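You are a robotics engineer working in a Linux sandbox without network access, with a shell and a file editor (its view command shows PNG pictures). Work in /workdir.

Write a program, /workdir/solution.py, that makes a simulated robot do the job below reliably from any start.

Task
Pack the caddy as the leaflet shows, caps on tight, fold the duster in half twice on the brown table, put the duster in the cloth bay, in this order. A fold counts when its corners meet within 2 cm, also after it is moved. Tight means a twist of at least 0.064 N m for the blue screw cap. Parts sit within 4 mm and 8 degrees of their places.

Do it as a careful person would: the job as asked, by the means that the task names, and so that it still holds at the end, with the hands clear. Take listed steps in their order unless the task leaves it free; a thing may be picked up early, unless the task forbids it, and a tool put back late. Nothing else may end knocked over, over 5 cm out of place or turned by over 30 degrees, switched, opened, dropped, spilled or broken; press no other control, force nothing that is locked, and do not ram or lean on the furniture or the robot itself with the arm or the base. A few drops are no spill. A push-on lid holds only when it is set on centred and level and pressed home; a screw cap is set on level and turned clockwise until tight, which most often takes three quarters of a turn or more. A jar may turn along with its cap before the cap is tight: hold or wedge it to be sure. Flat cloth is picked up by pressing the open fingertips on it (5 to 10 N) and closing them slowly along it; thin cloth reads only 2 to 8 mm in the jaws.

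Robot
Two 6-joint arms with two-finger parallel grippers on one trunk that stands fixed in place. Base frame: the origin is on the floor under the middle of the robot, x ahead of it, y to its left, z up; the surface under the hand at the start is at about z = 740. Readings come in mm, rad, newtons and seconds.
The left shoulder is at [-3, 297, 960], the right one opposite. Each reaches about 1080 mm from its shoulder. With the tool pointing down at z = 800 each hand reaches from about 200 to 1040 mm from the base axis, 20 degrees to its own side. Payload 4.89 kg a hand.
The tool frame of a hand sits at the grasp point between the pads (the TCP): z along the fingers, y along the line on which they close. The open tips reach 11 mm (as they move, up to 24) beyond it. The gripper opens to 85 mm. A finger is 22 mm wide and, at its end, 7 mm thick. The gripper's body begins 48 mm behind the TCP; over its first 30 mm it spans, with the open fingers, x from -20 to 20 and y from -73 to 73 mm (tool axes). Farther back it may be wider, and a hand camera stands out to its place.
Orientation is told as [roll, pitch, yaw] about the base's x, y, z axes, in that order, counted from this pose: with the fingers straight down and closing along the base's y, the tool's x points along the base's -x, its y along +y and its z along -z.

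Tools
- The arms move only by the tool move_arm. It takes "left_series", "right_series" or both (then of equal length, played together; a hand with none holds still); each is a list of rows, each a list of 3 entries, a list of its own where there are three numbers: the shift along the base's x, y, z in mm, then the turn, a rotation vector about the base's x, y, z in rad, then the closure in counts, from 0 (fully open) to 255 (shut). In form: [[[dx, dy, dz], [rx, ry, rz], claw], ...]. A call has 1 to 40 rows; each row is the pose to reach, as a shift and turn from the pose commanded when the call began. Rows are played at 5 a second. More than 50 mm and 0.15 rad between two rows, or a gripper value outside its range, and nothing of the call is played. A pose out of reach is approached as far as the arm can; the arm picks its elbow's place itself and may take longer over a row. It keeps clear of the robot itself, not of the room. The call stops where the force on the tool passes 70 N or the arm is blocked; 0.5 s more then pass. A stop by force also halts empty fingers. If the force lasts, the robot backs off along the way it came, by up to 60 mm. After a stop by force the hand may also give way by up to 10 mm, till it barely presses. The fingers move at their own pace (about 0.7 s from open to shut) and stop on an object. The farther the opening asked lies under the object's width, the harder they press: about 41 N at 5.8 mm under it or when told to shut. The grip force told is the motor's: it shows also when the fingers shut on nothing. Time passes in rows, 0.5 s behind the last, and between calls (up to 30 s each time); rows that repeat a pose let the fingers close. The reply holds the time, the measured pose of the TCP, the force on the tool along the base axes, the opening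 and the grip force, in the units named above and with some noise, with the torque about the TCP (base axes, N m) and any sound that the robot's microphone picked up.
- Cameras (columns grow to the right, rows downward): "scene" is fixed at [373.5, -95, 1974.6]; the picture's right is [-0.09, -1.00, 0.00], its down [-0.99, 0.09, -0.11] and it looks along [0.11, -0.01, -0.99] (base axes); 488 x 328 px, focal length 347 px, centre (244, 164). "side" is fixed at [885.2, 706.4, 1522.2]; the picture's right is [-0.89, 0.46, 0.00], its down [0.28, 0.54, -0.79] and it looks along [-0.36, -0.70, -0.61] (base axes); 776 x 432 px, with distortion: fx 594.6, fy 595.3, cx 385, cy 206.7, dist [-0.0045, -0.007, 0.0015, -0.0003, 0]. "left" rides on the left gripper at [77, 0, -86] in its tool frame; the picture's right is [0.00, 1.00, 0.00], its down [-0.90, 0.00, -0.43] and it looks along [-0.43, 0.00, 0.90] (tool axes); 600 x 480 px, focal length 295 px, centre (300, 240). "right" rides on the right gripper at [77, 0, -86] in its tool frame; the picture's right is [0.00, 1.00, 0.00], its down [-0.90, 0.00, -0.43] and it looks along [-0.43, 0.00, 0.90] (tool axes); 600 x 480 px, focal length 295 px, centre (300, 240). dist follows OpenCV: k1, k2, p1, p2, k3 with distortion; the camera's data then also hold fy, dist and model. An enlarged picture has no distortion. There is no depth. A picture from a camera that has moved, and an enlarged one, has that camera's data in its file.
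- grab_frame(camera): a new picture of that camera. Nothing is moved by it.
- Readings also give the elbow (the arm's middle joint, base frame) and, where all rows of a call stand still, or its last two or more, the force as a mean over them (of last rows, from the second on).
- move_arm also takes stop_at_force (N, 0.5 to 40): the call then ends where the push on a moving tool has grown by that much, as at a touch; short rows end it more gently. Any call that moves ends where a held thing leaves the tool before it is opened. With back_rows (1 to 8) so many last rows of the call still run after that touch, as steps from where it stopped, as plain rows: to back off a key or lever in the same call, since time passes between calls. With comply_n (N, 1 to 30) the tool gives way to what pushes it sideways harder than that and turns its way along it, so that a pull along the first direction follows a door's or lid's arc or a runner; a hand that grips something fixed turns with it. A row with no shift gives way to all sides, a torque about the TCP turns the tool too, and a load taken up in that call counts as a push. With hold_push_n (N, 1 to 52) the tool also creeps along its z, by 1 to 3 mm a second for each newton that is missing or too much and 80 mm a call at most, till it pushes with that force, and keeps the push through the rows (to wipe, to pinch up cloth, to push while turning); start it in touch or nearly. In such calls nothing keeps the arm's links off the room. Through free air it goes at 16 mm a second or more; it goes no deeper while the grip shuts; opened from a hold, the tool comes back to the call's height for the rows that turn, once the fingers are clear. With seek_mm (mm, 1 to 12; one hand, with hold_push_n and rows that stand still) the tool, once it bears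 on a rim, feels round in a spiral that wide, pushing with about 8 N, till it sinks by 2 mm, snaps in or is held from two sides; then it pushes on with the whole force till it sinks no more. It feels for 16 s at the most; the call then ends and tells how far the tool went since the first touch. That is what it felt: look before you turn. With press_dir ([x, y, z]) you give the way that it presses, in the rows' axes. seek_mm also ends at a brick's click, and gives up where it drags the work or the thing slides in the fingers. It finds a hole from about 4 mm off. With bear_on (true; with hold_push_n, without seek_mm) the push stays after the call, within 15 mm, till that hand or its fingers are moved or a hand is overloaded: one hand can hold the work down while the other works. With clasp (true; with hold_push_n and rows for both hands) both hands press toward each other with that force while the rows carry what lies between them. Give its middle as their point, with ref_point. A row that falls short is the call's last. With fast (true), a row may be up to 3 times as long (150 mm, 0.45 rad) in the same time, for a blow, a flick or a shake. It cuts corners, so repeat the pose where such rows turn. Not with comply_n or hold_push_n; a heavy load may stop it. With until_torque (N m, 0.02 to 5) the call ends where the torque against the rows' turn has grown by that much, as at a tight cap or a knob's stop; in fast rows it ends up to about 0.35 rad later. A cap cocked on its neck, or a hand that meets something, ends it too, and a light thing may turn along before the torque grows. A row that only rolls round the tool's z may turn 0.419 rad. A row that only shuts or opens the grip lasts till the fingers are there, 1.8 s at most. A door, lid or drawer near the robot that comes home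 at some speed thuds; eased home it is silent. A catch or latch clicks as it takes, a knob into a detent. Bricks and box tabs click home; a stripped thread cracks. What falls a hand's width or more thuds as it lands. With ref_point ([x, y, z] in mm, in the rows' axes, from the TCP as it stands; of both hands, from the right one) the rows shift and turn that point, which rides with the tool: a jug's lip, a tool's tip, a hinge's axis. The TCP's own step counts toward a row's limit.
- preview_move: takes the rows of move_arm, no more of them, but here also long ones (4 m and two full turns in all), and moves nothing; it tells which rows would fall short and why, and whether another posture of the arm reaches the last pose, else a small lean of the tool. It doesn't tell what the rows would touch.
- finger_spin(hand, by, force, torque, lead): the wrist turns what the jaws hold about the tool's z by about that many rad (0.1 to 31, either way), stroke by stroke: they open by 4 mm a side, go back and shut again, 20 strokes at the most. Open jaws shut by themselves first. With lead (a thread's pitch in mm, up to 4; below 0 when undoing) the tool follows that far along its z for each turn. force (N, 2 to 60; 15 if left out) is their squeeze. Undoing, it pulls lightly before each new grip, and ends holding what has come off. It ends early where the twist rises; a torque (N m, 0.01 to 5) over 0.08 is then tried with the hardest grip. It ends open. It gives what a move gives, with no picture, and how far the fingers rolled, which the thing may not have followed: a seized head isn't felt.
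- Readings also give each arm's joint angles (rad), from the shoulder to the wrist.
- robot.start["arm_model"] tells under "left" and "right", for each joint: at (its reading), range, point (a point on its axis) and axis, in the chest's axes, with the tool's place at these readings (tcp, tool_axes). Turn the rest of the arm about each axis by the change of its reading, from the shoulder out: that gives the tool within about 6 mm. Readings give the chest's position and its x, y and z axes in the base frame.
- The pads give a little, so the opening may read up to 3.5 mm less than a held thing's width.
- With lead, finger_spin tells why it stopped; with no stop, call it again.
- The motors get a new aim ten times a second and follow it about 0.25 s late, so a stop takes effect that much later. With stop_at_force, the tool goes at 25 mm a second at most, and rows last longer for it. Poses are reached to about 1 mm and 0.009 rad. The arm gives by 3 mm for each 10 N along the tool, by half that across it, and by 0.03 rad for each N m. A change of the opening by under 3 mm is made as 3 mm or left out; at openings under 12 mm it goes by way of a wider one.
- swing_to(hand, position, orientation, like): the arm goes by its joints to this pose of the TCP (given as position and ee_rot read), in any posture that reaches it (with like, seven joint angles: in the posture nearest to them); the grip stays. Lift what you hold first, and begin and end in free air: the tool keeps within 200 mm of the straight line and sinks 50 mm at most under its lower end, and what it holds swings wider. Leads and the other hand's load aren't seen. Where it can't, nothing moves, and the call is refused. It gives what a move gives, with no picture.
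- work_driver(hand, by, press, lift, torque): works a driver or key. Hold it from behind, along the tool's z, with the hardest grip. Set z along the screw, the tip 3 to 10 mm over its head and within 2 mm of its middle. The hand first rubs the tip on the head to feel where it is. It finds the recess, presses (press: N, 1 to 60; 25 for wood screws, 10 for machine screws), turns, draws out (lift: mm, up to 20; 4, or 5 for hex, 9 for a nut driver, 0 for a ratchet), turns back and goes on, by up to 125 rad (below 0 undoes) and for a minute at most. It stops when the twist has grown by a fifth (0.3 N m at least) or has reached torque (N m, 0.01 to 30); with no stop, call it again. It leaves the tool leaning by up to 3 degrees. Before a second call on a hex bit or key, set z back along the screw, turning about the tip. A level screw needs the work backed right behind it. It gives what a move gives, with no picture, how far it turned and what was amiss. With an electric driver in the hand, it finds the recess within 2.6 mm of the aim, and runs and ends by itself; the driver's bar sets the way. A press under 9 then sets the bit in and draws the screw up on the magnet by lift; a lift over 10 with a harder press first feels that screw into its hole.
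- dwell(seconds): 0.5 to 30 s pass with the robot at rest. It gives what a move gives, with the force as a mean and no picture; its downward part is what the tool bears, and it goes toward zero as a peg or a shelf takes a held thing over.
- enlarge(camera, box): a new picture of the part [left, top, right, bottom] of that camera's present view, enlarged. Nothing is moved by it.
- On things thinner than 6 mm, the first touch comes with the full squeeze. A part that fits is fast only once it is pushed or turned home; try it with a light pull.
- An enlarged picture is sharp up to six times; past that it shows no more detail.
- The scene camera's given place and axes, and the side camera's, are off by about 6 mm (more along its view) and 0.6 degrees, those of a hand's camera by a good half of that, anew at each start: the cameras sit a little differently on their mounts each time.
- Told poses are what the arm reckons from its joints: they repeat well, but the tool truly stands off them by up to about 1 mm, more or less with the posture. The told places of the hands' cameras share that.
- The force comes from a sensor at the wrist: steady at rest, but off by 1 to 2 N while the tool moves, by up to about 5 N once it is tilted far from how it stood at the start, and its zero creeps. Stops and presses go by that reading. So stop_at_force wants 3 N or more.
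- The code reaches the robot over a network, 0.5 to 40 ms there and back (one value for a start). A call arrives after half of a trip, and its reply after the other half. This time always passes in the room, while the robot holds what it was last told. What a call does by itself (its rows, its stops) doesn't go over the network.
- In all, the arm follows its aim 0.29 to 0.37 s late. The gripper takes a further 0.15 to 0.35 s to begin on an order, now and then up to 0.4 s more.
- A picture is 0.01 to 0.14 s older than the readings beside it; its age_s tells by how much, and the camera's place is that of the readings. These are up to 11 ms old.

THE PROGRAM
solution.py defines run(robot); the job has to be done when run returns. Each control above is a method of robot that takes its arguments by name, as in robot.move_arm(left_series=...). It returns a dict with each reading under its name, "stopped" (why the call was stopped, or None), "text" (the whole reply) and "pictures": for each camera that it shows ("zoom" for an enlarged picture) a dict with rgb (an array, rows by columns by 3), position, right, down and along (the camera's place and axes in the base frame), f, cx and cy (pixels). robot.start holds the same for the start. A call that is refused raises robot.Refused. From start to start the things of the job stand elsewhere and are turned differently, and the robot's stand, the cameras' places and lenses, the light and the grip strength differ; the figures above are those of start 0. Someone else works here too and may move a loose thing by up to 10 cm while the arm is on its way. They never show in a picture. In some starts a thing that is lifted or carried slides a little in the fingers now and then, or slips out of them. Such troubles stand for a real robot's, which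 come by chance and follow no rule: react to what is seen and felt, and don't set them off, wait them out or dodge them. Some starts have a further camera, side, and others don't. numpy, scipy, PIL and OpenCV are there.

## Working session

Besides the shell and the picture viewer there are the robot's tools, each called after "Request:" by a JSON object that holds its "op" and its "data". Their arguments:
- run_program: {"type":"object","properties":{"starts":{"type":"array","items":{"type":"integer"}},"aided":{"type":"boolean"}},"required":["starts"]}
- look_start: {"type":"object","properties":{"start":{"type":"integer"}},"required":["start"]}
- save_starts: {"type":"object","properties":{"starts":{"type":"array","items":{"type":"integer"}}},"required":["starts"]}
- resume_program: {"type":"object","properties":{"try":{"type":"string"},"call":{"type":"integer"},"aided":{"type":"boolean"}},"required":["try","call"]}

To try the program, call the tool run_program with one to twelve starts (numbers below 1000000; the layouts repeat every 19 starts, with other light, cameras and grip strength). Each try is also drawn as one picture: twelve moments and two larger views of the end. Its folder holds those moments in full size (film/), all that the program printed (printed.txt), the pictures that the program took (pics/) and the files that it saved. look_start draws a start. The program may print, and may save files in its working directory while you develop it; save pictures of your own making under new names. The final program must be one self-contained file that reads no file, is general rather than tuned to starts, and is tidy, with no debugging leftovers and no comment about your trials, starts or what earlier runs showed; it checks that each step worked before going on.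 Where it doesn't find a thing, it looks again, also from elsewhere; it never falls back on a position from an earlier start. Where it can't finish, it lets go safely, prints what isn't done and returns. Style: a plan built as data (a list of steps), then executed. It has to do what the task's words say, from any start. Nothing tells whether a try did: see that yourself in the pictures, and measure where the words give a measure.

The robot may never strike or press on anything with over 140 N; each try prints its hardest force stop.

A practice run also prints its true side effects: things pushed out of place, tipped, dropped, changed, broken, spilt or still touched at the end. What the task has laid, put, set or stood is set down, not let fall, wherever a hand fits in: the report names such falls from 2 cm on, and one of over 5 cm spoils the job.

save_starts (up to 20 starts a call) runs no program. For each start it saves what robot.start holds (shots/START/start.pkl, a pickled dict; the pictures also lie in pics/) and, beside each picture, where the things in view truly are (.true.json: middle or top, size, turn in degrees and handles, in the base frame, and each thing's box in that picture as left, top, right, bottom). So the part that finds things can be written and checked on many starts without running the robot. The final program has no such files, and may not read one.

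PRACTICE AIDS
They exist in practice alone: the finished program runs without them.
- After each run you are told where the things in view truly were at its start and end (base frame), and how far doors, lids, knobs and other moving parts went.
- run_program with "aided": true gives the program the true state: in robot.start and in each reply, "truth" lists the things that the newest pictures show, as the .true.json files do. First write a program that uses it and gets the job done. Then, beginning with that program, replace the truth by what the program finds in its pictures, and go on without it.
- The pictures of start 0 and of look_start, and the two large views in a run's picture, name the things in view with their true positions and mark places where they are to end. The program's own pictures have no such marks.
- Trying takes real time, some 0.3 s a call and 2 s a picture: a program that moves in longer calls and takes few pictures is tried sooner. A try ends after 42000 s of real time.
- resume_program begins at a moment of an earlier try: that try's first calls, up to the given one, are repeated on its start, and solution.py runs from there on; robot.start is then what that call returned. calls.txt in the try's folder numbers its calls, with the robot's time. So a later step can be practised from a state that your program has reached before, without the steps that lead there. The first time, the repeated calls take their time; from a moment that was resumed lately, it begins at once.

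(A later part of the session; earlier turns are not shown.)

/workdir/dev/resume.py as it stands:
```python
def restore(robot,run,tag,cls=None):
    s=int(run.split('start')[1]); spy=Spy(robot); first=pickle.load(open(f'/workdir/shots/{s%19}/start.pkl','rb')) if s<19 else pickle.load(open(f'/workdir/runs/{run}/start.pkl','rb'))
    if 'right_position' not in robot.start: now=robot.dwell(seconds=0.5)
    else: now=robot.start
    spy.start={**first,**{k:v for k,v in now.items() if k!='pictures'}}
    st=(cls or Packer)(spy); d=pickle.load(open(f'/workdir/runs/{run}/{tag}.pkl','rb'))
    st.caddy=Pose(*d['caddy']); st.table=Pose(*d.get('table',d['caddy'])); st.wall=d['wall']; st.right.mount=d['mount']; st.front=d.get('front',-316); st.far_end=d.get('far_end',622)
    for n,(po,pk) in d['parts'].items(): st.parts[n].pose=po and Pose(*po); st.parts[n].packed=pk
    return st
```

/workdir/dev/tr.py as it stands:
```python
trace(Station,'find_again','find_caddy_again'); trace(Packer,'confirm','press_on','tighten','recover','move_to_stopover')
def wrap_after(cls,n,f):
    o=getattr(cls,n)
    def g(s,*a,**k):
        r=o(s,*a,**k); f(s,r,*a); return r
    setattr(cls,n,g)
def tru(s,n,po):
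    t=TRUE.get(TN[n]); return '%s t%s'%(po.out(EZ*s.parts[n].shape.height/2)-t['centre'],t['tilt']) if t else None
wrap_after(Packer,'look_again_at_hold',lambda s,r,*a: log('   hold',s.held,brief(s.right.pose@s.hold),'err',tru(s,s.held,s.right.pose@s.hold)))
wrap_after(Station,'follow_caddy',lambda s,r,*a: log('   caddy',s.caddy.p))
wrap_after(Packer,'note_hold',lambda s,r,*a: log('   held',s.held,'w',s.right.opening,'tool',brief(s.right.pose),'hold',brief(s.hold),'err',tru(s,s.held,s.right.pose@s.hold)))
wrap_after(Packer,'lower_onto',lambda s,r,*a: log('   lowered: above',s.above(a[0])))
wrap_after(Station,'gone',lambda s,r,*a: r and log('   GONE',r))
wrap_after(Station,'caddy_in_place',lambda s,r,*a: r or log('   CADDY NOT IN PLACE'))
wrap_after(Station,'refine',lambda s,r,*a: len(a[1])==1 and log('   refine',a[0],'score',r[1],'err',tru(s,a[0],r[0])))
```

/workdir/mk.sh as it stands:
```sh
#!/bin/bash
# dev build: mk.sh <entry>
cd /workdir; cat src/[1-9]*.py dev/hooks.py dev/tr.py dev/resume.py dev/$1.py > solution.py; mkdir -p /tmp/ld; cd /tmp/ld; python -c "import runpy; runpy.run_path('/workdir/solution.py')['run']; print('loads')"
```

Request:
{"op": "run_program", "data": {"starts": [0,1,2,3,4,5,7,9,10,12,16,17], "aided": true}}

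```text
start 0: the program crashed; ended at 0 s after 0 calls; force stops 0; side effects: none; picture: runs/029_start0/film.png
truly, at the start (base frame, mm): dropper bottle middle [524.0, -175.0, 785.0], turned 159.0 degrees; red spray can middle [521.0, -246.0, 793.0], turned -53.0 degrees; dust blower middle [550.0, -386.0, 796.0], turned -77.0 degrees; polish jar middle [549.0, -483.0, 764.0], turned -93.0 degrees; swab tube middle [526.0, -563.0, 778.0], turned -131.0 degrees; soft dusting brush middle [442.0, -434.0, 759.0], turned -2.0 degrees; stiff flux brush middle [478.0, -435.0, 759.0], turned -2.0 degrees; blue screw cap middle [465.0, -153.0, 750.0], turned -114.0 degrees; red snap cap middle [433.0, -266.0, 755.0], turned -157.0 degrees; green push cap middle [587.0, -145.0, 748.0], turned 104.0 degrees; duster middle [630.0, 72.0, 741.0], its own corners [[440.0, 213.0, 742.0], [489.0, -107.0, 741.0], [809.0, -63.0, 741.0], [760.0, 256.0, 741.0]], 100% lying open; brown table top [744.0, -170.0, 740.0], turned -90.0 degrees; cloth bay top [709.0, -283.0, 746.0], turned -90.0 degrees; brush rest middle [461.0, -420.0, 749.0], turned -92.0 degrees; teal caddy middle [709.0, -360.0, 766.0], turned -90.0 degrees; label middle [652.0, 375.0, 815.0], turned -90.0 degrees
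truly, at the end (base frame, mm): dropper bottle middle [524.0, -175.0, 785.0], turned 159.0 degrees; red spray can middle [521.0, -246.0, 793.0], turned -53.0 degrees; dust blower middle [550.0, -386.0, 796.0], turned -77.0 degrees; polish jar middle [549.0, -483.0, 764.0], turned -93.0 degrees; swab tube middle [526.0, -563.0, 778.0], turned -131.0 degrees; soft dusting brush middle [442.0, -434.0, 759.0], turned -2.0 degrees; stiff flux brush middle [478.0, -435.0, 759.0], turned -2.0 degrees; blue screw cap middle [465.0, -153.0, 750.0], turned -114.0 degrees; red snap cap middle [433.0, -266.0, 755.0], turned -157.0 degrees; green push cap middle [587.0, -145.0, 748.0], turned 104.0 degrees; duster middle [630.0, 72.0, 741.0], its own corners [[440.0, 213.0, 742.0], [489.0, -107.0, 741.0], [809.0, -63.0, 741.0], [760.0, 256.0, 741.0]], 100% lying open; brown table top [744.0, -170.0, 740.0], turned -90.0 degrees; cloth bay top [709.0, -283.0, 746.0], turned -90.0 degrees; brush rest middle [461.0, -420.0, 749.0], turned -92.0 degrees; teal caddy middle [709.0, -360.0, 766.0], turned -90.0 degrees; label middle [652.0, 375.0, 815.0], turned -90.0 degrees
Traceback (most recent call last):
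  File "solution.py", line 1862, in <module>
    wrap_after(Packer,'fit_held',lambda s,r,*a: log('      fit_held',a[2],r[0].p-a[1].p,'%.1fdeg'%degrees_between(r[0].axis,a[1].axis),r[1]))
    ~~~~~~~~~~^^^^^^^^^^^^^^^^^^^^^^^^^^^^^^^^^^^^^^^^^^^^^^^^^^^^^^^^^^^^^^^^^^^^^^^^^^^^^^^^^^^^^^^^^^^^^^^^^^^^^^^^^^^^^^^^^^^^^^^^^^^^^^^
  File "solution.py", line 1855, in wrap_after
    o=getattr(cls,n)
AttributeError: type object 'Packer' has no attribute 'fit_held'

start 1: the program crashed; ended at 0 s after 0 calls; force stops 0; side effects: none; picture: runs/029_start1/film.png
truly, at the start (base frame, mm): dropper bottle middle [515.0, -220.0, 785.0], turned 104.0 degrees; red spray can middle [499.0, -285.0, 793.0], turned -97.0 degrees; dust blower middle [504.0, -374.0, 796.0], turned -99.0 degrees; polish jar middle [503.0, -467.0, 764.0], turned -89.0 degrees; swab tube middle [515.0, -548.0, 778.0], turned -178.0 degrees; soft dusting brush middle [380.0, -454.0, 759.0], turned 5.0 degrees; stiff flux brush middle [416.0, -451.0, 759.0], turned 5.0 degrees; blue screw cap middle [461.0, -177.0, 750.0], turned -1.0 degrees; red snap cap middle [403.0, -265.0, 755.0], turned -92.0 degrees; green push cap middle [402.0, -334.0, 748.0], turned 150.0 degrees; duster middle [589.0, 70.0, 741.0], its own corners [[439.0, 253.0, 742.0], [410.0, -69.0, 741.0], [731.0, -105.0, 741.0], [760.0, 216.0, 741.0]], 100% lying open; brown table top [694.0, -170.0, 740.0], turned -90.0 degrees; cloth bay top [659.0, -283.0, 746.0], turned -90.0 degrees; brush rest middle [397.0, -438.0, 749.0], turned -85.0 degrees; teal caddy middle [659.0, -360.0, 766.0], turned -90.0 degrees; label middle [602.0, 375.0, 815.0], turned -90.0 degrees
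truly, at the end (base frame, mm): dropper bottle middle [515.0, -220.0, 785.0], turned 104.0 degrees; red spray can middle [499.0, -285.0, 793.0], turned -97.0 degrees; dust blower middle [504.0, -374.0, 796.0], turned -99.0 degrees; polish jar middle [503.0, -467.0, 764.0], turned -89.0 degrees; swab tube middle [515.0, -548.0, 778.0], turned -178.0 degrees; soft dusting brush middle [380.0, -454.0, 759.0], turned 5.0 degrees; stiff flux brush middle [416.0, -451.0, 759.0], turned 5.0 degrees; blue screw cap middle [461.0, -177.0, 750.0], turned -1.0 degrees; red snap cap middle [403.0, -265.0, 755.0], turned -92.0 degrees; green push cap middle [402.0, -334.0, 748.0], turned 150.0 degrees; duster middle [589.0, 70.0, 741.0], its own corners [[439.0, 253.0, 742.0], [410.0, -69.0, 741.0], [731.0, -105.0, 741.0], [760.0, 216.0, 741.0]], 100% lying open; brown table top [694.0, -170.0, 740.0], turned -90.0 degrees; cloth bay top [659.0, -283.0, 746.0], turned -90.0 degrees; brush rest middle [397.0, -438.0, 749.0], turned -85.0 degrees; teal caddy middle [659.0, -360.0, 766.0], turned -90.0 degrees; label middle [602.0, 375.0, 815.0], turned -90.0 degrees
Traceback (most recent call last):
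  File "solution.py", line 1862, in <module>
    wrap_after(Packer,'fit_held',lambda s,r,*a: log('      fit_held',a[2],r[0].p-a[1].p,'%.1fdeg'%degrees_between(r[0].axis,a[1].axis),r[1]))
    ~~~~~~~~~~^^^^^^^^^^^^^^^^^^^^^^^^^^^^^^^^^^^^^^^^^^^^^^^^^^^^^^^^^^^^^^^^^^^^^^^^^^^^^^^^^^^^^^^^^^^^^^^^^^^^^^^^^^^^^^^^^^^^^^^^^^^^^^^
  File "solution.py", line 1855, in wrap_after
    o=getattr(cls,n)
AttributeError: type object 'Packer' has no attribute 'fit_held'

start 2: the program crashed; ended at 0 s after 0 calls; force stops 0; side effects: none; picture: runs/029_start2/film.png
truly, at the start (base frame, mm): dropper bottle middle [447.0, -169.0, 785.0], turned -148.0 degrees; red spray can middle [425.0, -260.0, 793.0], turned -79.0 degrees; dust blower middle [445.0, -377.0, 796.0], turned -66.0 degrees; polish jar middle [442.0, -506.0, 764.0], turned -73.0 degrees; swab tube middle [500.0, -574.0, 778.0], turned 102.0 degrees; soft dusting brush middle [337.0, -445.0, 759.0], turned 5.0 degrees; stiff flux brush middle [373.0, -442.0, 759.0], turned 5.0 degrees; blue screw cap middle [382.0, -158.0, 750.0], turned 176.0 degrees; red snap cap middle [341.0, -270.0, 755.0], turned -101.0 degrees; green push cap middle [371.0, -337.0, 748.0], turned -84.0 degrees; duster middle [538.0, 67.0, 741.0], its own corners [[350.0, 212.0, 742.0], [394.0, -109.0, 741.0], [715.0, -72.0, 741.0], [671.0, 249.0, 741.0]], 100% lying open; brown table top [644.0, -170.0, 740.0], turned -90.0 degrees; cloth bay top [609.0, -283.0, 746.0], turned -90.0 degrees; brush rest middle [355.0, -428.0, 749.0], turned -85.0 degrees; teal caddy middle [609.0, -360.0, 766.0], turned -90.0 degrees; cleaning kit leaflet middle [859.0, -245.0, 873.0], turned -87.0 degrees
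truly, at the end (base frame, mm): dropper bottle middle [447.0, -169.0, 785.0], turned -148.0 degrees; red spray can middle [425.0, -260.0, 793.0], turned -79.0 degrees; dust blower middle [445.0, -377.0, 796.0], turned -66.0 degrees; polish jar middle [442.0, -506.0, 764.0], turned -73.0 degrees; swab tube middle [500.0, -574.0, 778.0], turned 102.0 degrees; soft dusting brush middle [337.0, -445.0, 759.0], turned 5.0 degrees; stiff flux brush middle [373.0, -442.0, 759.0], turned 5.0 degrees; blue screw cap middle [382.0, -158.0, 750.0], turned 176.0 degrees; red snap cap middle [341.0, -270.0, 755.0], turned -101.0 degrees; green push cap middle [371.0, -337.0, 748.0], turned -84.0 degrees; duster middle [538.0, 67.0, 741.0], its own corners [[350.0, 212.0, 742.0], [394.0, -109.0, 741.0], [715.0, -72.0, 741.0], [671.0, 249.0, 741.0]], 100% lying open; brown table top [644.0, -170.0, 740.0], turned -90.0 degrees; cloth bay top [609.0, -283.0, 746.0], turned -90.0 degrees; brush rest middle [355.0, -428.0, 749.0], turned -85.0 degrees; teal caddy middle [609.0, -360.0, 766.0], turned -90.0 degrees; cleaning kit leaflet middle [859.0, -245.0, 873.0], turned -87.0 degrees
Traceback (most recent call last):
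  File "solution.py", line 1862, in <module>
    wrap_after(Packer,'fit_held',lambda s,r,*a: log('      fit_held',a[2],r[0].p-a[1].p,'%.1fdeg'%degrees_between(r[0].axis,a[1].axis),r[1]))
    ~~~~~~~~~~^^^^^^^^^^^^^^^^^^^^^^^^^^^^^^^^^^^^^^^^^^^^^^^^^^^^^^^^^^^^^^^^^^^^^^^^^^^^^^^^^^^^^^^^^^^^^^^^^^^^^^^^^^^^^^^^^^^^^^^^^^^^^^^
  File "solution.py", line 1855, in wrap_after
    o=getattr(cls,n)
AttributeError: type object 'Packer' has no attribute 'fit_held'

start 3: the program crashed; ended at 0 s after 0 calls; force stops 0; side effects: none; picture: runs/029_start3/film.png
truly, at the start (base frame, mm): dropper bottle middle [615.0, -258.0, 785.0], turned -92.0 degrees; red spray can middle [586.0, -331.0, 793.0], turned -90.0 degrees; dust blower middle [604.0, -444.0, 796.0], turned -102.0 degrees; polish jar middle [602.0, -536.0, 764.0], turned -87.0 degrees; swab tube middle [499.0, -617.0, 778.0], turned -28.0 degrees; soft dusting brush middle [486.0, -509.0, 759.0], turned 0.0 degrees; stiff flux brush middle [522.0, -509.0, 759.0], turned 0.0 degrees; blue screw cap middle [699.0, -194.0, 750.0], turned -167.0 degrees; red snap cap middle [510.0, -319.0, 755.0], turned 51.0 degrees; green push cap middle [527.0, -398.0, 748.0], turned 42.0 degrees; duster middle [707.0, -5.0, 741.0], its own corners [[530.0, 153.0, 742.0], [550.0, -170.0, 741.0], [873.0, -156.0, 741.0], [853.0, 166.0, 741.0]], 100% lying open; brown table top [794.0, -220.0, 740.0], turned -90.0 degrees; cloth bay top [759.0, -333.0, 746.0], turned -90.0 degrees; brush rest middle [505.0, -494.0, 749.0], turned -90.0 degrees; label middle [702.0, 325.0, 815.0], turned -90.0 degrees; wire reel middle [554.0, 345.0, 750.0], turned -90.0 degrees
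truly, at the end (base frame, mm): dropper bottle middle [615.0, -258.0, 785.0], turned -92.0 degrees; red spray can middle [586.0, -331.0, 793.0], turned -90.0 degrees; dust blower middle [604.0, -444.0, 796.0], turned -102.0 degrees; polish jar middle [602.0, -536.0, 764.0], turned -87.0 degrees; swab tube middle [499.0, -617.0, 778.0], turned -28.0 degrees; soft dusting brush middle [486.0, -509.0, 759.0], turned 0.0 degrees; stiff flux brush middle [522.0, -509.0, 759.0], turned 0.0 degrees; blue screw cap middle [699.0, -194.0, 750.0], turned -167.0 degrees; red snap cap middle [510.0, -319.0, 755.0], turned 51.0 degrees; green push cap middle [527.0, -398.0, 748.0], turned 42.0 degrees; duster middle [707.0, -5.0, 741.0], its own corners [[530.0, 153.0, 742.0], [550.0, -170.0, 741.0], [873.0, -156.0, 741.0], [853.0, 166.0, 741.0]], 100% lying open; brown table top [794.0, -220.0, 740.0], turned -90.0 degrees; cloth bay top [759.0, -333.0, 746.0], turned -90.0 degrees; brush rest middle [505.0, -494.0, 749.0], turned -90.0 degrees; label middle [702.0, 325.0, 815.0], turned -90.0 degrees; wire reel middle [554.0, 345.0, 750.0], turned -90.0 degrees
Traceback (most recent call last):
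  File "solution.py", line 1862, in <module>
    wrap_after(Packer,'fit_held',lambda s,r,*a: log('      fit_held',a[2],r[0].p-a[1].p,'%.1fdeg'%degrees_between(r[0].axis,a[1].axis),r[1]))
    ~~~~~~~~~~^^^^^^^^^^^^^^^^^^^^^^^^^^^^^^^^^^^^^^^^^^^^^^^^^^^^^^^^^^^^^^^^^^^^^^^^^^^^^^^^^^^^^^^^^^^^^^^^^^^^^^^^^^^^^^^^^^^^^^^^^^^^^^^
  File "solution.py", line 1855, in wrap_after
    o=getattr(cls,n)
AttributeError: type object 'Packer' has no attribute 'fit_held'

start 4: the program crashed; ended at 0 s after 0 calls; force stops 0; side effects: none; picture: runs/029_start4/film.png
truly, at the start (base frame, mm): dropper bottle middle [474.0, -166.0, 785.0], turned 12.0 degrees; red spray can middle [602.0, -267.0, 793.0], turned -123.0 degrees; dust blower middle [589.0, -367.0, 796.0], turned -97.0 degrees; polish jar middle [593.0, -482.0, 764.0], turned -112.0 degrees; swab tube middle [577.0, -556.0, 778.0], turned -37.0 degrees; soft dusting brush middle [494.0, -460.0, 759.0], turned 0.0 degrees; stiff flux brush middle [530.0, -460.0, 759.0], turned 0.0 degrees; blue screw cap middle [538.0, -230.0, 750.0], turned 104.0 degrees; red snap cap middle [593.0, -157.0, 755.0], turned -96.0 degrees; green push cap middle [526.0, -328.0, 748.0], turned -92.0 degrees; duster middle [669.0, 82.0, 741.0], its own corners [[504.0, 251.0, 742.0], [503.0, -72.0, 741.0], [826.0, -80.0, 741.0], [827.0, 243.0, 741.0]], 100% lying open; brown table top [794.0, -170.0, 740.0], turned -90.0 degrees; cloth bay top [759.0, -283.0, 746.0], turned -90.0 degrees; brush rest middle [513.0, -445.0, 749.0], turned -90.0 degrees; teal caddy middle [759.0, -360.0, 766.0], turned -90.0 degrees
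truly, at the end (base frame, mm): dropper bottle middle [474.0, -166.0, 785.0], turned 12.0 degrees; red spray can middle [602.0, -267.0, 793.0], turned -123.0 degrees; dust blower middle [589.0, -367.0, 796.0], turned -97.0 degrees; polish jar middle [593.0, -482.0, 764.0], turned -112.0 degrees; swab tube middle [577.0, -556.0, 778.0], turned -37.0 degrees; soft dusting brush middle [494.0, -460.0, 759.0], turned 0.0 degrees; stiff flux brush middle [530.0, -460.0, 759.0], turned 0.0 degrees; blue screw cap middle [538.0, -230.0, 750.0], turned 104.0 degrees; red snap cap middle [593.0, -157.0, 755.0], turned -96.0 degrees; green push cap middle [526.0, -328.0, 748.0], turned -92.0 degrees; duster middle [669.0, 82.0, 741.0], its own corners [[504.0, 251.0, 742.0], [503.0, -72.0, 741.0], [826.0, -80.0, 741.0], [827.0, 243.0, 741.0]], 100% lying open; brown table top [794.0, -170.0, 740.0], turned -90.0 degrees; cloth bay top [759.0, -283.0, 746.0], turned -90.0 degrees; brush rest middle [513.0, -445.0, 749.0], turned -90.0 degrees; teal caddy middle [759.0, -360.0, 766.0], turned -90.0 degrees
Traceback (most recent call last):
  File "solution.py", line 1862, in <module>
    wrap_after(Packer,'fit_held',lambda s,r,*a: log('      fit_held',a[2],r[0].p-a[1].p,'%.1fdeg'%degrees_between(r[0].axis,a[1].axis),r[1]))
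    ~~~~~~~~~~^^^^^^^^^^^^^^^^^^^^^^^^^^^^^^^^^^^^^^^^^^^^^^^^^^^^^^^^^^^^^^^^^^^^^^^^^^^^^^^^^^^^^^^^^^^^^^^^^^^^^^^^^^^^^^^^^^^^^^^^^^^^^^^
  File "solution.py", line 1855, in wrap_after
    o=getattr(cls,n)
AttributeError: type object 'Packer' has no attribute 'fit_held'

start 5: the program crashed; ended at 0 s after 0 calls; force stops 0; side effects: none; picture: runs/029_start5/film.png
truly, at the start (base frame, mm): dropper bottle middle [490.0, -253.0, 785.0], turned -91.0 degrees; red spray can middle [410.0, -316.0, 793.0], turned -112.0 degrees; dust blower middle [463.0, -393.0, 796.0], turned -94.0 degrees; polish jar middle [505.0, -501.0, 764.0], turned -76.0 degrees; swab tube middle [474.0, -586.0, 778.0], turned 179.0 degrees; soft dusting brush middle [390.0, -510.0, 759.0], turned -2.0 degrees; stiff flux brush middle [426.0, -512.0, 759.0], turned -2.0 degrees; blue screw cap middle [426.0, -248.0, 750.0], turned 37.0 degrees; red snap cap middle [378.0, -186.0, 755.0], turned -165.0 degrees; green push cap middle [385.0, -390.0, 748.0], turned -117.0 degrees; duster middle [568.0, 45.0, 741.0], its own corners [[392.0, 204.0, 742.0], [411.0, -119.0, 741.0], [733.0, -107.0, 741.0], [715.0, 215.0, 741.0]], 100% lying open; brown table top [694.0, -220.0, 740.0], turned -90.0 degrees; cloth bay top [659.0, -333.0, 746.0], turned -90.0 degrees; brush rest middle [410.0, -496.0, 749.0], turned -92.0 degrees; teal caddy middle [659.0, -410.0, 766.0], turned -90.0 degrees
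truly, at the end (base frame, mm): dropper bottle middle [490.0, -253.0, 785.0], turned -91.0 degrees; red spray can middle [410.0, -316.0, 793.0], turned -112.0 degrees; dust blower middle [463.0, -393.0, 796.0], turned -94.0 degrees; polish jar middle [505.0, -501.0, 764.0], turned -76.0 degrees; swab tube middle [474.0, -586.0, 778.0], turned 179.0 degrees; soft dusting brush middle [390.0, -510.0, 759.0], turned -2.0 degrees; stiff flux brush middle [426.0, -512.0, 759.0], turned -2.0 degrees; blue screw cap middle [426.0, -248.0, 750.0], turned 37.0 degrees; red snap cap middle [378.0, -186.0, 755.0], turned -165.0 degrees; green push cap middle [385.0, -390.0, 748.0], turned -117.0 degrees; duster middle [568.0, 45.0, 741.0], its own corners [[392.0, 204.0, 742.0], [411.0, -119.0, 741.0], [733.0, -107.0, 741.0], [715.0, 215.0, 741.0]], 100% lying open; brown table top [694.0, -220.0, 740.0], turned -90.0 degrees; cloth bay top [659.0, -333.0, 746.0], turned -90.0 degrees; brush rest middle [410.0, -496.0, 749.0], turned -92.0 degrees; teal caddy middle [659.0, -410.0, 766.0], turned -90.0 degrees
Traceback (most recent call last):
  File "solution.py", line 1862, in <module>
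    wrap_after(Packer,'fit_held',lambda s,r,*a: log('      fit_held',a[2],r[0].p-a[1].p,'%.1fdeg'%degrees_between(r[0].axis,a[1].axis),r[1]))
    ~~~~~~~~~~^^^^^^^^^^^^^^^^^^^^^^^^^^^^^^^^^^^^^^^^^^^^^^^^^^^^^^^^^^^^^^^^^^^^^^^^^^^^^^^^^^^^^^^^^^^^^^^^^^^^^^^^^^^^^^^^^^^^^^^^^^^^^^^
  File "solution.py", line 1855, in wrap_after
    o=getattr(cls,n)
AttributeError: type object 'Packer' has no attribute 'fit_held'

start 7: the program crashed; ended at 0 s after 0 calls; force stops 0; side effects: none; picture: runs/029_start7/film.png
truly, at the start (base frame, mm): dropper bottle middle [461.0, -157.0, 785.0], turned -103.0 degrees; red spray can middle [311.0, -93.0, 793.0], turned 116.0 degrees; dust blower middle [427.0, -336.0, 796.0], turned -159.0 degrees; polish jar middle [452.0, -419.0, 764.0], turned -75.0 degrees; swab tube middle [486.0, -579.0, 778.0], turned 178.0 degrees; soft dusting brush middle [340.0, -473.0, 759.0], turned -8.0 degrees; stiff flux brush middle [376.0, -478.0, 759.0], turned -8.0 degrees; blue screw cap middle [468.0, -216.0, 750.0], turned -124.0 degrees; red snap cap middle [345.0, -271.0, 755.0], turned 174.0 degrees; green push cap middle [337.0, -332.0, 748.0], turned 151.0 degrees; duster middle [533.0, 80.0, 741.0], its own corners [[368.0, 249.0, 742.0], [367.0, -74.0, 741.0], [690.0, -82.0, 741.0], [691.0, 241.0, 741.0]], 100% lying open; brown table top [644.0, -170.0, 740.0], turned -90.0 degrees; cloth bay top [609.0, -283.0, 746.0], turned -90.0 degrees; brush rest middle [361.0, -461.0, 749.0], turned -98.0 degrees; teal caddy middle [609.0, -360.0, 766.0], turned -90.0 degrees; cleaning kit leaflet middle [830.0, -310.0, 873.0], turned -89.0 degrees
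truly, at the end (base frame, mm): dropper bottle middle [461.0, -157.0, 785.0], turned -103.0 degrees; red spray can middle [311.0, -93.0, 793.0], turned 116.0 degrees; dust blower middle [427.0, -336.0, 796.0], turned -159.0 degrees; polish jar middle [452.0, -419.0, 764.0], turned -75.0 degrees; swab tube middle [486.0, -579.0, 778.0], turned 178.0 degrees; soft dusting brush middle [340.0, -473.0, 759.0], turned -8.0 degrees; stiff flux brush middle [376.0, -478.0, 759.0], turned -8.0 degrees; blue screw cap middle [468.0, -216.0, 750.0], turned -124.0 degrees; red snap cap middle [345.0, -271.0, 755.0], turned 174.0 degrees; green push cap middle [337.0, -332.0, 748.0], turned 151.0 degrees; duster middle [533.0, 80.0, 741.0], its own corners [[368.0, 249.0, 742.0], [367.0, -74.0, 741.0], [690.0, -82.0, 741.0], [691.0, 241.0, 741.0]], 100% lying open; brown table top [644.0, -170.0, 740.0], turned -90.0 degrees; cloth bay top [609.0, -283.0, 746.0], turned -90.0 degrees; brush rest middle [361.0, -461.0, 749.0], turned -98.0 degrees; teal caddy middle [609.0, -360.0, 766.0], turned -90.0 degrees; cleaning kit leaflet middle [830.0, -310.0, 873.0], turned -89.0 degrees
Traceback (most recent call last):
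  File "solution.py", line 1862, in <module>
    wrap_after(Packer,'fit_held',lambda s,r,*a: log('      fit_held',a[2],r[0].p-a[1].p,'%.1fdeg'%degrees_between(r[0].axis,a[1].axis),r[1]))
    ~~~~~~~~~~^^^^^^^^^^^^^^^^^^^^^^^^^^^^^^^^^^^^^^^^^^^^^^^^^^^^^^^^^^^^^^^^^^^^^^^^^^^^^^^^^^^^^^^^^^^^^^^^^^^^^^^^^^^^^^^^^^^^^^^^^^^^^^^
  File "solution.py", line 1855, in wrap_after
    o=getattr(cls,n)
AttributeError: type object 'Packer' has no attribute 'fit_held'

start 9: the program crashed; ended at 0 s after 0 calls; force stops 0; side effects: none; picture: runs/029_start9/film.png
truly, at the start (base frame, mm): dropper bottle middle [526.0, -212.0, 785.0], turned 101.0 degrees; red spray can middle [600.0, -306.0, 793.0], turned -70.0 degrees; dust blower middle [604.0, -468.0, 796.0], turned -93.0 degrees; polish jar middle [600.0, -553.0, 764.0], turned -98.0 degrees; swab tube middle [502.0, -616.0, 778.0], turned 142.0 degrees; soft dusting brush middle [486.0, -494.0, 759.0], turned 4.0 degrees; stiff flux brush middle [522.0, -492.0, 759.0], turned 4.0 degrees; blue screw cap middle [605.0, -238.0, 750.0], turned 103.0 degrees; red snap cap middle [521.0, -309.0, 755.0], turned -9.0 degrees; green push cap middle [643.0, -632.0, 748.0], turned -140.0 degrees; duster middle [713.0, 30.0, 741.0], its own corners [[529.0, 179.0, 742.0], [564.0, -142.0, 741.0], [886.0, -113.0, 741.0], [851.0, 208.0, 741.0]], 100% lying open; brown table top [794.0, -220.0, 740.0], turned -90.0 degrees; cloth bay top [759.0, -333.0, 746.0], turned -90.0 degrees; brush rest middle [504.0, -478.0, 749.0], turned -86.0 degrees; teal caddy middle [759.0, -410.0, 766.0], turned -90.0 degrees
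truly, at the end (base frame, mm): dropper bottle middle [526.0, -212.0, 785.0], turned 101.0 degrees; red spray can middle [600.0, -306.0, 793.0], turned -70.0 degrees; dust blower middle [604.0, -468.0, 796.0], turned -93.0 degrees; polish jar middle [600.0, -553.0, 764.0], turned -98.0 degrees; swab tube middle [502.0, -616.0, 778.0], turned 142.0 degrees; soft dusting brush middle [486.0, -494.0, 759.0], turned 4.0 degrees; stiff flux brush middle [522.0, -492.0, 759.0], turned 4.0 degrees; blue screw cap middle [605.0, -238.0, 750.0], turned 103.0 degrees; red snap cap middle [521.0, -309.0, 755.0], turned -9.0 degrees; green push cap middle [643.0, -632.0, 748.0], turned -140.0 degrees; duster middle [713.0, 30.0, 741.0], its own corners [[529.0, 179.0, 742.0], [564.0, -142.0, 741.0], [886.0, -113.0, 741.0], [851.0, 208.0, 741.0]], 100% lying open; brown table top [794.0, -220.0, 740.0], turned -90.0 degrees; cloth bay top [759.0, -333.0, 746.0], turned -90.0 degrees; brush rest middle [504.0, -478.0, 749.0], turned -86.0 degrees; teal caddy middle [759.0, -410.0, 766.0], turned -90.0 degrees
Traceback (most recent call last):
  File "solution.py", line 1862, in <module>
    wrap_after(Packer,'fit_held',lambda s,r,*a: log('      fit_held',a[2],r[0].p-a[1].p,'%.1fdeg'%degrees_between(r[0].axis,a[1].axis),r[1]))
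    ~~~~~~~~~~^^^^^^^^^^^^^^^^^^^^^^^^^^^^^^^^^^^^^^^^^^^^^^^^^^^^^^^^^^^^^^^^^^^^^^^^^^^^^^^^^^^^^^^^^^^^^^^^^^^^^^^^^^^^^^^^^^^^^^^^^^^^^^^
  File "solution.py", line 1855, in wrap_after
    o=getattr(cls,n)
AttributeError: type object 'Packer' has no attribute 'fit_held'

start 10: the program crashed; ended at 0 s after 0 calls; force stops 0; side effects: none; picture: runs/029_start10/film.png
truly, at the start (base frame, mm): dropper bottle middle [426.0, -310.0, 785.0], turned -79.0 degrees; red spray can middle [434.0, -378.0, 793.0], turned -79.0 degrees; dust blower middle [431.0, -478.0, 796.0], turned -79.0 degrees; polish jar middle [352.0, -247.0, 764.0], turned 94.0 degrees; swab tube middle [491.0, -689.0, 778.0], turned -55.0 degrees; soft dusting brush middle [352.0, -608.0, 759.0], turned -13.0 degrees; stiff flux brush middle [387.0, -616.0, 759.0], turned -13.0 degrees; blue screw cap middle [494.0, -236.0, 750.0], turned 42.0 degrees; red snap cap middle [349.0, -320.0, 755.0], turned -10.0 degrees; green push cap middle [335.0, -394.0, 748.0], turned -100.0 degrees; duster middle [554.0, -30.0, 741.0], its own corners [[378.0, 128.0, 742.0], [397.0, -195.0, 741.0], [720.0, -182.0, 741.0], [701.0, 141.0, 741.0]], 100% lying open; brown table top [644.0, -270.0, 740.0], turned -90.0 degrees; cloth bay top [609.0, -383.0, 746.0], turned -90.0 degrees; brush rest middle [373.0, -597.0, 749.0], turned -103.0 degrees; teal caddy middle [609.0, -460.0, 766.0], turned -90.0 degrees; label middle [552.0, 275.0, 815.0], turned -90.0 degrees
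truly, at the end (base frame, mm): dropper bottle middle [426.0, -310.0, 785.0], turned -79.0 degrees; red spray can middle [434.0, -378.0, 793.0], turned -79.0 degrees; dust blower middle [431.0, -478.0, 796.0], turned -79.0 degrees; polish jar middle [352.0, -247.0, 764.0], turned 94.0 degrees; swab tube middle [491.0, -689.0, 778.0], turned -55.0 degrees; soft dusting brush middle [352.0, -608.0, 759.0], turned -13.0 degrees; stiff flux brush middle [387.0, -616.0, 759.0], turned -13.0 degrees; blue screw cap middle [494.0, -236.0, 750.0], turned 42.0 degrees; red snap cap middle [349.0, -320.0, 755.0], turned -10.0 degrees; green push cap middle [335.0, -394.0, 748.0], turned -100.0 degrees; duster middle [554.0, -30.0, 741.0], its own corners [[378.0, 128.0, 742.0], [397.0, -195.0, 741.0], [720.0, -182.0, 741.0], [701.0, 141.0, 741.0]], 100% lying open; brown table top [644.0, -270.0, 740.0], turned -90.0 degrees; cloth bay top [609.0, -383.0, 746.0], turned -90.0 degrees; brush rest middle [373.0, -597.0, 749.0], turned -103.0 degrees; teal caddy middle [609.0, -460.0, 766.0], turned -90.0 degrees; label middle [552.0, 275.0, 815.0], turned -90.0 degrees
Traceback (most recent call last):
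  File "solution.py", line 1862, in <module>
    wrap_after(Packer,'fit_held',lambda s,r,*a: log('      fit_held',a[2],r[0].p-a[1].p,'%.1fdeg'%degrees_between(r[0].axis,a[1].axis),r[1]))
    ~~~~~~~~~~^^^^^^^^^^^^^^^^^^^^^^^^^^^^^^^^^^^^^^^^^^^^^^^^^^^^^^^^^^^^^^^^^^^^^^^^^^^^^^^^^^^^^^^^^^^^^^^^^^^^^^^^^^^^^^^^^^^^^^^^^^^^^^^
  File "solution.py", line 1855, in wrap_after
    o=getattr(cls,n)
AttributeError: type object 'Packer' has no attribute 'fit_held'

start 12: the program crashed; ended at 0 s after 0 calls; force stops 0; side effects: none; picture: runs/029_start12/film.png
truly, at the start (base frame, mm): dropper bottle middle [580.0, -298.0, 785.0], turned -116.0 degrees; red spray can middle [547.0, -405.0, 793.0], turned -128.0 degrees; dust blower middle [590.0, -515.0, 796.0], turned -100.0 degrees; polish jar middle [600.0, -629.0, 764.0], turned 131.0 degrees; swab tube middle [560.0, -739.0, 778.0], turned 141.0 degrees; soft dusting brush middle [481.0, -615.0, 759.0], turned 6.0 degrees; stiff flux brush middle [517.0, -611.0, 759.0], turned 6.0 degrees; blue screw cap middle [519.0, -305.0, 750.0], turned -83.0 degrees; red snap cap middle [492.0, -727.0, 755.0], turned -5.0 degrees; green push cap middle [498.0, -472.0, 748.0], turned -100.0 degrees; duster middle [683.0, -79.0, 741.0], its own corners [[513.0, 85.0, 742.0], [521.0, -238.0, 741.0], [844.0, -237.0, 741.0], [837.0, 86.0, 741.0]], 100% lying open; brown table top [794.0, -320.0, 740.0], turned -90.0 degrees; cloth bay top [759.0, -433.0, 746.0], turned -90.0 degrees; label middle [702.0, 225.0, 815.0], turned -90.0 degrees; wire reel middle [554.0, 245.0, 750.0], turned -90.0 degrees; label feeder middle [745.0, 225.0, 777.0], turned -90.0 degrees
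truly, at the end (base frame, mm): dropper bottle middle [580.0, -298.0, 785.0], turned -116.0 degrees; red spray can middle [547.0, -405.0, 793.0], turned -128.0 degrees; dust blower middle [590.0, -515.0, 796.0], turned -100.0 degrees; polish jar middle [600.0, -629.0, 764.0], turned 131.0 degrees; swab tube middle [560.0, -739.0, 778.0], turned 141.0 degrees; soft dusting brush middle [481.0, -615.0, 759.0], turned 6.0 degrees; stiff flux brush middle [517.0, -611.0, 759.0], turned 6.0 degrees; blue screw cap middle [519.0, -305.0, 750.0], turned -83.0 degrees; red snap cap middle [492.0, -727.0, 755.0], turned -5.0 degrees; green push cap middle [498.0, -472.0, 748.0], turned -100.0 degrees; duster middle [683.0, -79.0, 741.0], its own corners [[513.0, 85.0, 742.0], [521.0, -238.0, 741.0], [844.0, -237.0, 741.0], [837.0, 86.0, 741.0]], 100% lying open; brown table top [794.0, -320.0, 740.0], turned -90.0 degrees; cloth bay top [759.0, -433.0, 746.0], turned -90.0 degrees; label middle [702.0, 225.0, 815.0], turned -90.0 degrees; wire reel middle [554.0, 245.0, 750.0], turned -90.0 degrees; label feeder middle [745.0, 225.0, 777.0], turned -90.0 degrees
Traceback (most recent call last):
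  File "solution.py", line 1862, in <module>
    wrap_after(Packer,'fit_held',lambda s,r,*a: log('      fit_held',a[2],r[0].p-a[1].p,'%.1fdeg'%degrees_between(r[0].axis,a[1].axis),r[1]))
    ~~~~~~~~~~^^^^^^^^^^^^^^^^^^^^^^^^^^^^^^^^^^^^^^^^^^^^^^^^^^^^^^^^^^^^^^^^^^^^^^^^^^^^^^^^^^^^^^^^^^^^^^^^^^^^^^^^^^^^^^^^^^^^^^^^^^^^^^^
  File "solution.py", line 1855, in wrap_after
    o=getattr(cls,n)
AttributeError: type object 'Packer' has no attribute 'fit_held'

start 16: the program crashed; ended at 0 s after 0 calls; force stops 0; side effects: none; picture: runs/029_start16/film.png
truly, at the start (base frame, mm): dropper bottle middle [422.0, -198.0, 785.0], turned 20.0 degrees; red spray can middle [451.0, -320.0, 793.0], turned 176.0 degrees; dust blower middle [451.0, -407.0, 796.0], turned -81.0 degrees; polish jar middle [457.0, -488.0, 764.0], turned -88.0 degrees; swab tube middle [441.0, -551.0, 778.0], turned -160.0 degrees; soft dusting brush middle [342.0, -503.0, 759.0], turned -3.0 degrees; stiff flux brush middle [378.0, -505.0, 759.0], turned -3.0 degrees; blue screw cap middle [355.0, -201.0, 750.0], turned -77.0 degrees; red snap cap middle [360.0, -322.0, 755.0], turned 147.0 degrees; green push cap middle [345.0, -389.0, 748.0], turned -6.0 degrees; duster middle [528.0, 26.0, 741.0], its own corners [[337.0, 167.0, 742.0], [388.0, -153.0, 741.0], [708.0, -109.0, 741.0], [658.0, 210.0, 741.0]], 100% lying open; brown table top [644.0, -220.0, 740.0], turned -90.0 degrees; cloth bay top [609.0, -333.0, 746.0], turned -90.0 degrees; brush rest middle [361.0, -489.0, 749.0], turned -93.0 degrees; teal caddy middle [609.0, -410.0, 766.0], turned -90.0 degrees
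truly, at the end (base frame, mm): dropper bottle middle [422.0, -198.0, 785.0], turned 20.0 degrees; red spray can middle [451.0, -320.0, 793.0], turned 176.0 degrees; dust blower middle [451.0, -407.0, 796.0], turned -81.0 degrees; polish jar middle [457.0, -488.0, 764.0], turned -88.0 degrees; swab tube middle [441.0, -551.0, 778.0], turned -160.0 degrees; soft dusting brush middle [342.0, -503.0, 759.0], turned -3.0 degrees; stiff flux brush middle [378.0, -505.0, 759.0], turned -3.0 degrees; blue screw cap middle [355.0, -201.0, 750.0], turned -77.0 degrees; red snap cap middle [360.0, -322.0, 755.0], turned 147.0 degrees; green push cap middle [345.0, -389.0, 748.0], turned -6.0 degrees; duster middle [528.0, 26.0, 741.0], its own corners [[337.0, 167.0, 742.0], [388.0, -153.0, 741.0], [708.0, -109.0, 741.0], [658.0, 210.0, 741.0]], 100% lying open; brown table top [644.0, -220.0, 740.0], turned -90.0 degrees; cloth bay top [609.0, -333.0, 746.0], turned -90.0 degrees; brush rest middle [361.0, -489.0, 749.0], turned -93.0 degrees; teal caddy middle [609.0, -410.0, 766.0], turned -90.0 degrees
Traceback (most recent call last):
  File "solution.py", line 1862, in <module>
    wrap_after(Packer,'fit_held',lambda s,r,*a: log('      fit_held',a[2],r[0].p-a[1].p,'%.1fdeg'%degrees_between(r[0].axis,a[1].axis),r[1]))
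    ~~~~~~~~~~^^^^^^^^^^^^^^^^^^^^^^^^^^^^^^^^^^^^^^^^^^^^^^^^^^^^^^^^^^^^^^^^^^^^^^^^^^^^^^^^^^^^^^^^^^^^^^^^^^^^^^^^^^^^^^^^^^^^^^^^^^^^^^^
  File "solution.py", line 1855, in wrap_after
    o=getattr(cls,n)
AttributeError: type object 'Packer' has no attribute 'fit_held'

start 17: the program crashed; ended at 0 s after 0 calls; force stops 0; side effects: none; picture: runs/029_start17/film.png
truly, at the start (base frame, mm): dropper bottle middle [563.0, -271.0, 785.0], turned -45.0 degrees; red spray can middle [550.0, -368.0, 793.0], turned -81.0 degrees; dust blower middle [554.0, -477.0, 796.0], turned -87.0 degrees; polish jar middle [556.0, -574.0, 764.0], turned -4.0 degrees; swab tube middle [525.0, -687.0, 778.0], turned 27.0 degrees; soft dusting brush middle [455.0, -563.0, 759.0], turned 4.0 degrees; stiff flux brush middle [490.0, -561.0, 759.0], turned 4.0 degrees; blue screw cap middle [461.0, -249.0, 750.0], turned -167.0 degrees; red snap cap middle [451.0, -333.0, 755.0], turned -28.0 degrees; green push cap middle [480.0, -407.0, 748.0], turned -111.0 degrees; duster middle [611.0, -9.0, 741.0], its own corners [[438.0, 153.0, 742.0], [450.0, -170.0, 741.0], [773.0, -164.0, 741.0], [761.0, 158.0, 741.0]], 100% lying open; brown table top [744.0, -270.0, 740.0], turned -90.0 degrees; cloth bay top [709.0, -383.0, 746.0], turned -90.0 degrees; brush rest middle [472.0, -547.0, 749.0], turned -86.0 degrees
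truly, at the end (base frame, mm): dropper bottle middle [563.0, -271.0, 785.0], turned -45.0 degrees; red spray can middle [550.0, -368.0, 793.0], turned -81.0 degrees; dust blower middle [554.0, -477.0, 796.0], turned -87.0 degrees; polish jar middle [556.0, -574.0, 764.0], turned -4.0 degrees; swab tube middle [525.0, -687.0, 778.0], turned 27.0 degrees; soft dusting brush middle [455.0, -563.0, 759.0], turned 4.0 degrees; stiff flux brush middle [490.0, -561.0, 759.0], turned 4.0 degrees; blue screw cap middle [461.0, -249.0, 750.0], turned -167.0 degrees; red snap cap middle [451.0, -333.0, 755.0], turned -28.0 degrees; green push cap middle [480.0, -407.0, 748.0], turned -111.0 degrees; duster middle [611.0, -9.0, 741.0], its own corners [[438.0, 153.0, 742.0], [450.0, -170.0, 741.0], [773.0, -164.0, 741.0], [761.0, 158.0, 741.0]], 100% lying open; brown table top [744.0, -270.0, 740.0], turned -90.0 degrees; cloth bay top [709.0, -383.0, 746.0], turned -90.0 degrees; brush rest middle [472.0, -547.0, 749.0], turned -86.0 degrees
Traceback (most recent call last):
  File "solution.py", line 1862, in <module>
    wrap_after(Packer,'fit_held',lambda s,r,*a: log('      fit_held',a[2],r[0].p-a[1].p,'%.1fdeg'%degrees_between(r[0].axis,a[1].axis),r[1]))
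    ~~~~~~~~~~^^^^^^^^^^^^^^^^^^^^^^^^^^^^^^^^^^^^^^^^^^^^^^^^^^^^^^^^^^^^^^^^^^^^^^^^^^^^^^^^^^^^^^^^^^^^^^^^^^^^^^^^^^^^^^^^^^^^^^^^^^^^^^^
  File "solution.py", line 1855, in wrap_after
    o=getattr(cls,n)
AttributeError: type object 'Packer' has no attribute 'fit_held'
```

```bash
cd /workdir && grep -ln "fit_held" dev/*.py src/*.py; sed -i "/fit_held/d" dev/tr.py && cat dev/variant && ./mk.sh cloth && wc -l solution.py && grep -n "def fold\|def draw_to_edge\|feel_table_edge\|press_dir" src/70_duster.py dev/full.py
```

```text
dev/tr.py
{0:dict(f2_tilt=4),1:dict(f2_tilt=4,depth=20),2:dict(f2_tilt=4,push=5),
3:dict(f2_tilt=7),4:dict(f2_tilt=7,depth=20),5:dict(f2_tilt=7,push=5),
7:dict(f2_tilt=10),9:dict(f2_tilt=10,depth=20),10:dict(f2_tilt=10,push=5),
12:dict(f2_tilt=14),16:dict(f2_tilt=14,depth=20),17:dict(f2_tilt=14,push=5)}
loads
1882 solution.py
src/70_duster.py:134:            together(hands, [[hand.pose] * 6 for hand in hands], hold_push_n=force, press_dir=[0, 0, -1])
src/70_duster.py:138:    def draw_to_edge(self):
src/70_duster.py:156:    def fold(self, hands, edges, places, sides, way, how):
src/70_duster.py:166:        play_together(hands, [rows] * len(hands), hold_push_n=PRESS, press_dir=[0, 0, -1])
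```

Request:
{"op": "run_program", "data": {"starts": [3,12], "aided": true}}

```text
start 3: the program ran to its end; ended at 228 s after 84 calls; force stops 0; side effects: none; picture: runs/030_start3/film.png
truly, at the start (base frame, mm): dropper bottle middle [615.0, -258.0, 785.0], turned -92.0 degrees; red spray can middle [586.0, -331.0, 793.0], turned -90.0 degrees; dust blower middle [604.0, -444.0, 796.0], turned -102.0 degrees; polish jar middle [602.0, -536.0, 764.0], turned -87.0 degrees; swab tube middle [499.0, -617.0, 778.0], turned -28.0 degrees; soft dusting brush middle [486.0, -509.0, 759.0], turned 0.0 degrees; stiff flux brush middle [522.0, -509.0, 759.0], turned 0.0 degrees; blue screw cap middle [699.0, -194.0, 750.0], turned -167.0 degrees; red snap cap middle [510.0, -319.0, 755.0], turned 51.0 degrees; green push cap middle [527.0, -398.0, 748.0], turned 42.0 degrees; duster middle [707.0, -5.0, 741.0], its own corners [[530.0, 153.0, 742.0], [550.0, -170.0, 741.0], [873.0, -156.0, 741.0], [853.0, 166.0, 741.0]], 100% lying open; brown table top [794.0, -220.0, 740.0], turned -90.0 degrees; cloth bay top [759.0, -333.0, 746.0], turned -90.0 degrees; brush rest middle [505.0, -494.0, 749.0], turned -90.0 degrees; label middle [702.0, 325.0, 815.0], turned -90.0 degrees; wire reel middle [554.0, 345.0, 750.0], turned -90.0 degrees
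truly, at the end (base frame, mm): dropper bottle middle [635.0, -257.0, 785.0], turned -82.0 degrees; red spray can middle [586.0, -331.0, 793.0], turned -90.0 degrees; dust blower middle [604.0, -444.0, 796.0], turned -102.0 degrees; polish jar middle [602.0, -536.0, 764.0], turned -87.0 degrees; swab tube middle [499.0, -617.0, 778.0], turned -28.0 degrees; soft dusting brush middle [486.0, -509.0, 759.0], turned 0.0 degrees; stiff flux brush middle [522.0, -509.0, 759.0], turned 0.0 degrees; blue screw cap middle [699.0, -194.0, 750.0], turned -167.0 degrees; red snap cap middle [544.0, -345.0, 755.0], turned -8.0 degrees; green push cap middle [527.0, -398.0, 748.0], turned 42.0 degrees; duster middle [672.0, -319.0, 766.0], its own corners [[552.0, -304.0, 813.0], [828.0, -381.0, 760.0], [823.0, -393.0, 767.0], [539.0, -306.0, 792.0]], 29% lying open; brown table top [794.0, -220.0, 740.0], turned -90.0 degrees; cloth bay top [759.0, -333.0, 746.0], turned -90.0 degrees; teal caddy middle [759.0, -410.0, 766.0], turned -90.0 degrees; wire reel middle [554.0, 345.0, 750.0], turned -90.0 degrees; cleaning kit leaflet middle [999.0, -317.0, 873.0], turned -90.0 degrees
truly, parts that move: mailer right front ear turns from 90 (shut) to 0 (open) degrees: -0 at the start, -0 to -0 on the way, -0 at the end

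start 12: the program ran to its end; ended at 207 s after 76 calls; force stops 0; side effects: none; picture: runs/030_start12/film.png
truly, at the start (base frame, mm): dropper bottle middle [580.0, -298.0, 785.0], turned -116.0 degrees; red spray can middle [547.0, -405.0, 793.0], turned -128.0 degrees; dust blower middle [590.0, -515.0, 796.0], turned -100.0 degrees; polish jar middle [600.0, -629.0, 764.0], turned 131.0 degrees; swab tube middle [560.0, -739.0, 778.0], turned 141.0 degrees; soft dusting brush middle [481.0, -615.0, 759.0], turned 6.0 degrees; stiff flux brush middle [517.0, -611.0, 759.0], turned 6.0 degrees; blue screw cap middle [519.0, -305.0, 750.0], turned -83.0 degrees; red snap cap middle [492.0, -727.0, 755.0], turned -5.0 degrees; green push cap middle [498.0, -472.0, 748.0], turned -100.0 degrees; duster middle [683.0, -79.0, 741.0], its own corners [[513.0, 85.0, 742.0], [521.0, -238.0, 741.0], [844.0, -237.0, 741.0], [837.0, 86.0, 741.0]], 100% lying open; brown table top [794.0, -320.0, 740.0], turned -90.0 degrees; cloth bay top [759.0, -433.0, 746.0], turned -90.0 degrees; label middle [702.0, 225.0, 815.0], turned -90.0 degrees; wire reel middle [554.0, 245.0, 750.0], turned -90.0 degrees; label feeder middle [745.0, 225.0, 777.0], turned -90.0 degrees
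truly, at the end (base frame, mm): dropper bottle middle [580.0, -298.0, 785.0], turned -116.0 degrees; red spray can middle [559.0, -413.0, 793.0], turned -160.0 degrees; dust blower middle [590.0, -515.0, 796.0], turned -100.0 degrees; polish jar middle [600.0, -629.0, 764.0], turned 131.0 degrees; swab tube middle [560.0, -739.0, 778.0], turned 141.0 degrees; soft dusting brush middle [481.0, -615.0, 759.0], turned 6.0 degrees; stiff flux brush middle [517.0, -611.0, 759.0], turned 6.0 degrees; blue screw cap middle [549.0, -303.0, 750.0], turned -24.0 degrees; red snap cap middle [492.0, -727.0, 755.0], turned -5.0 degrees; green push cap middle [498.0, -472.0, 748.0], turned -100.0 degrees; duster middle [683.0, -409.0, 761.0], its own corners [[597.0, -358.0, 744.0], [832.0, -489.0, 756.0], [825.0, -509.0, 757.0], [557.0, -381.0, 751.0]], 33% lying open; brown table top [794.0, -320.0, 740.0], turned -90.0 degrees; cloth bay top [759.0, -433.0, 746.0], turned -90.0 degrees; teal caddy middle [759.0, -510.0, 766.0], turned -90.0 degrees; cleaning kit leaflet middle [982.0, -462.0, 873.0], turned -88.0 degrees; mailer right front ear middle [517.0, 439.0, 741.0], turned to -0.0 degrees (shut 90.0, open 0.0)
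truly, parts that move: mailer right front ear turns from 90 (shut) to 0 (open) degrees: -0 at the start, -0 to -0 on the way, -0 at the end; mailer right inner wall turns from 90 (shut) to 0 (open) degrees: 0 at the start, 0 to 0 on the way, 0 at the end
```

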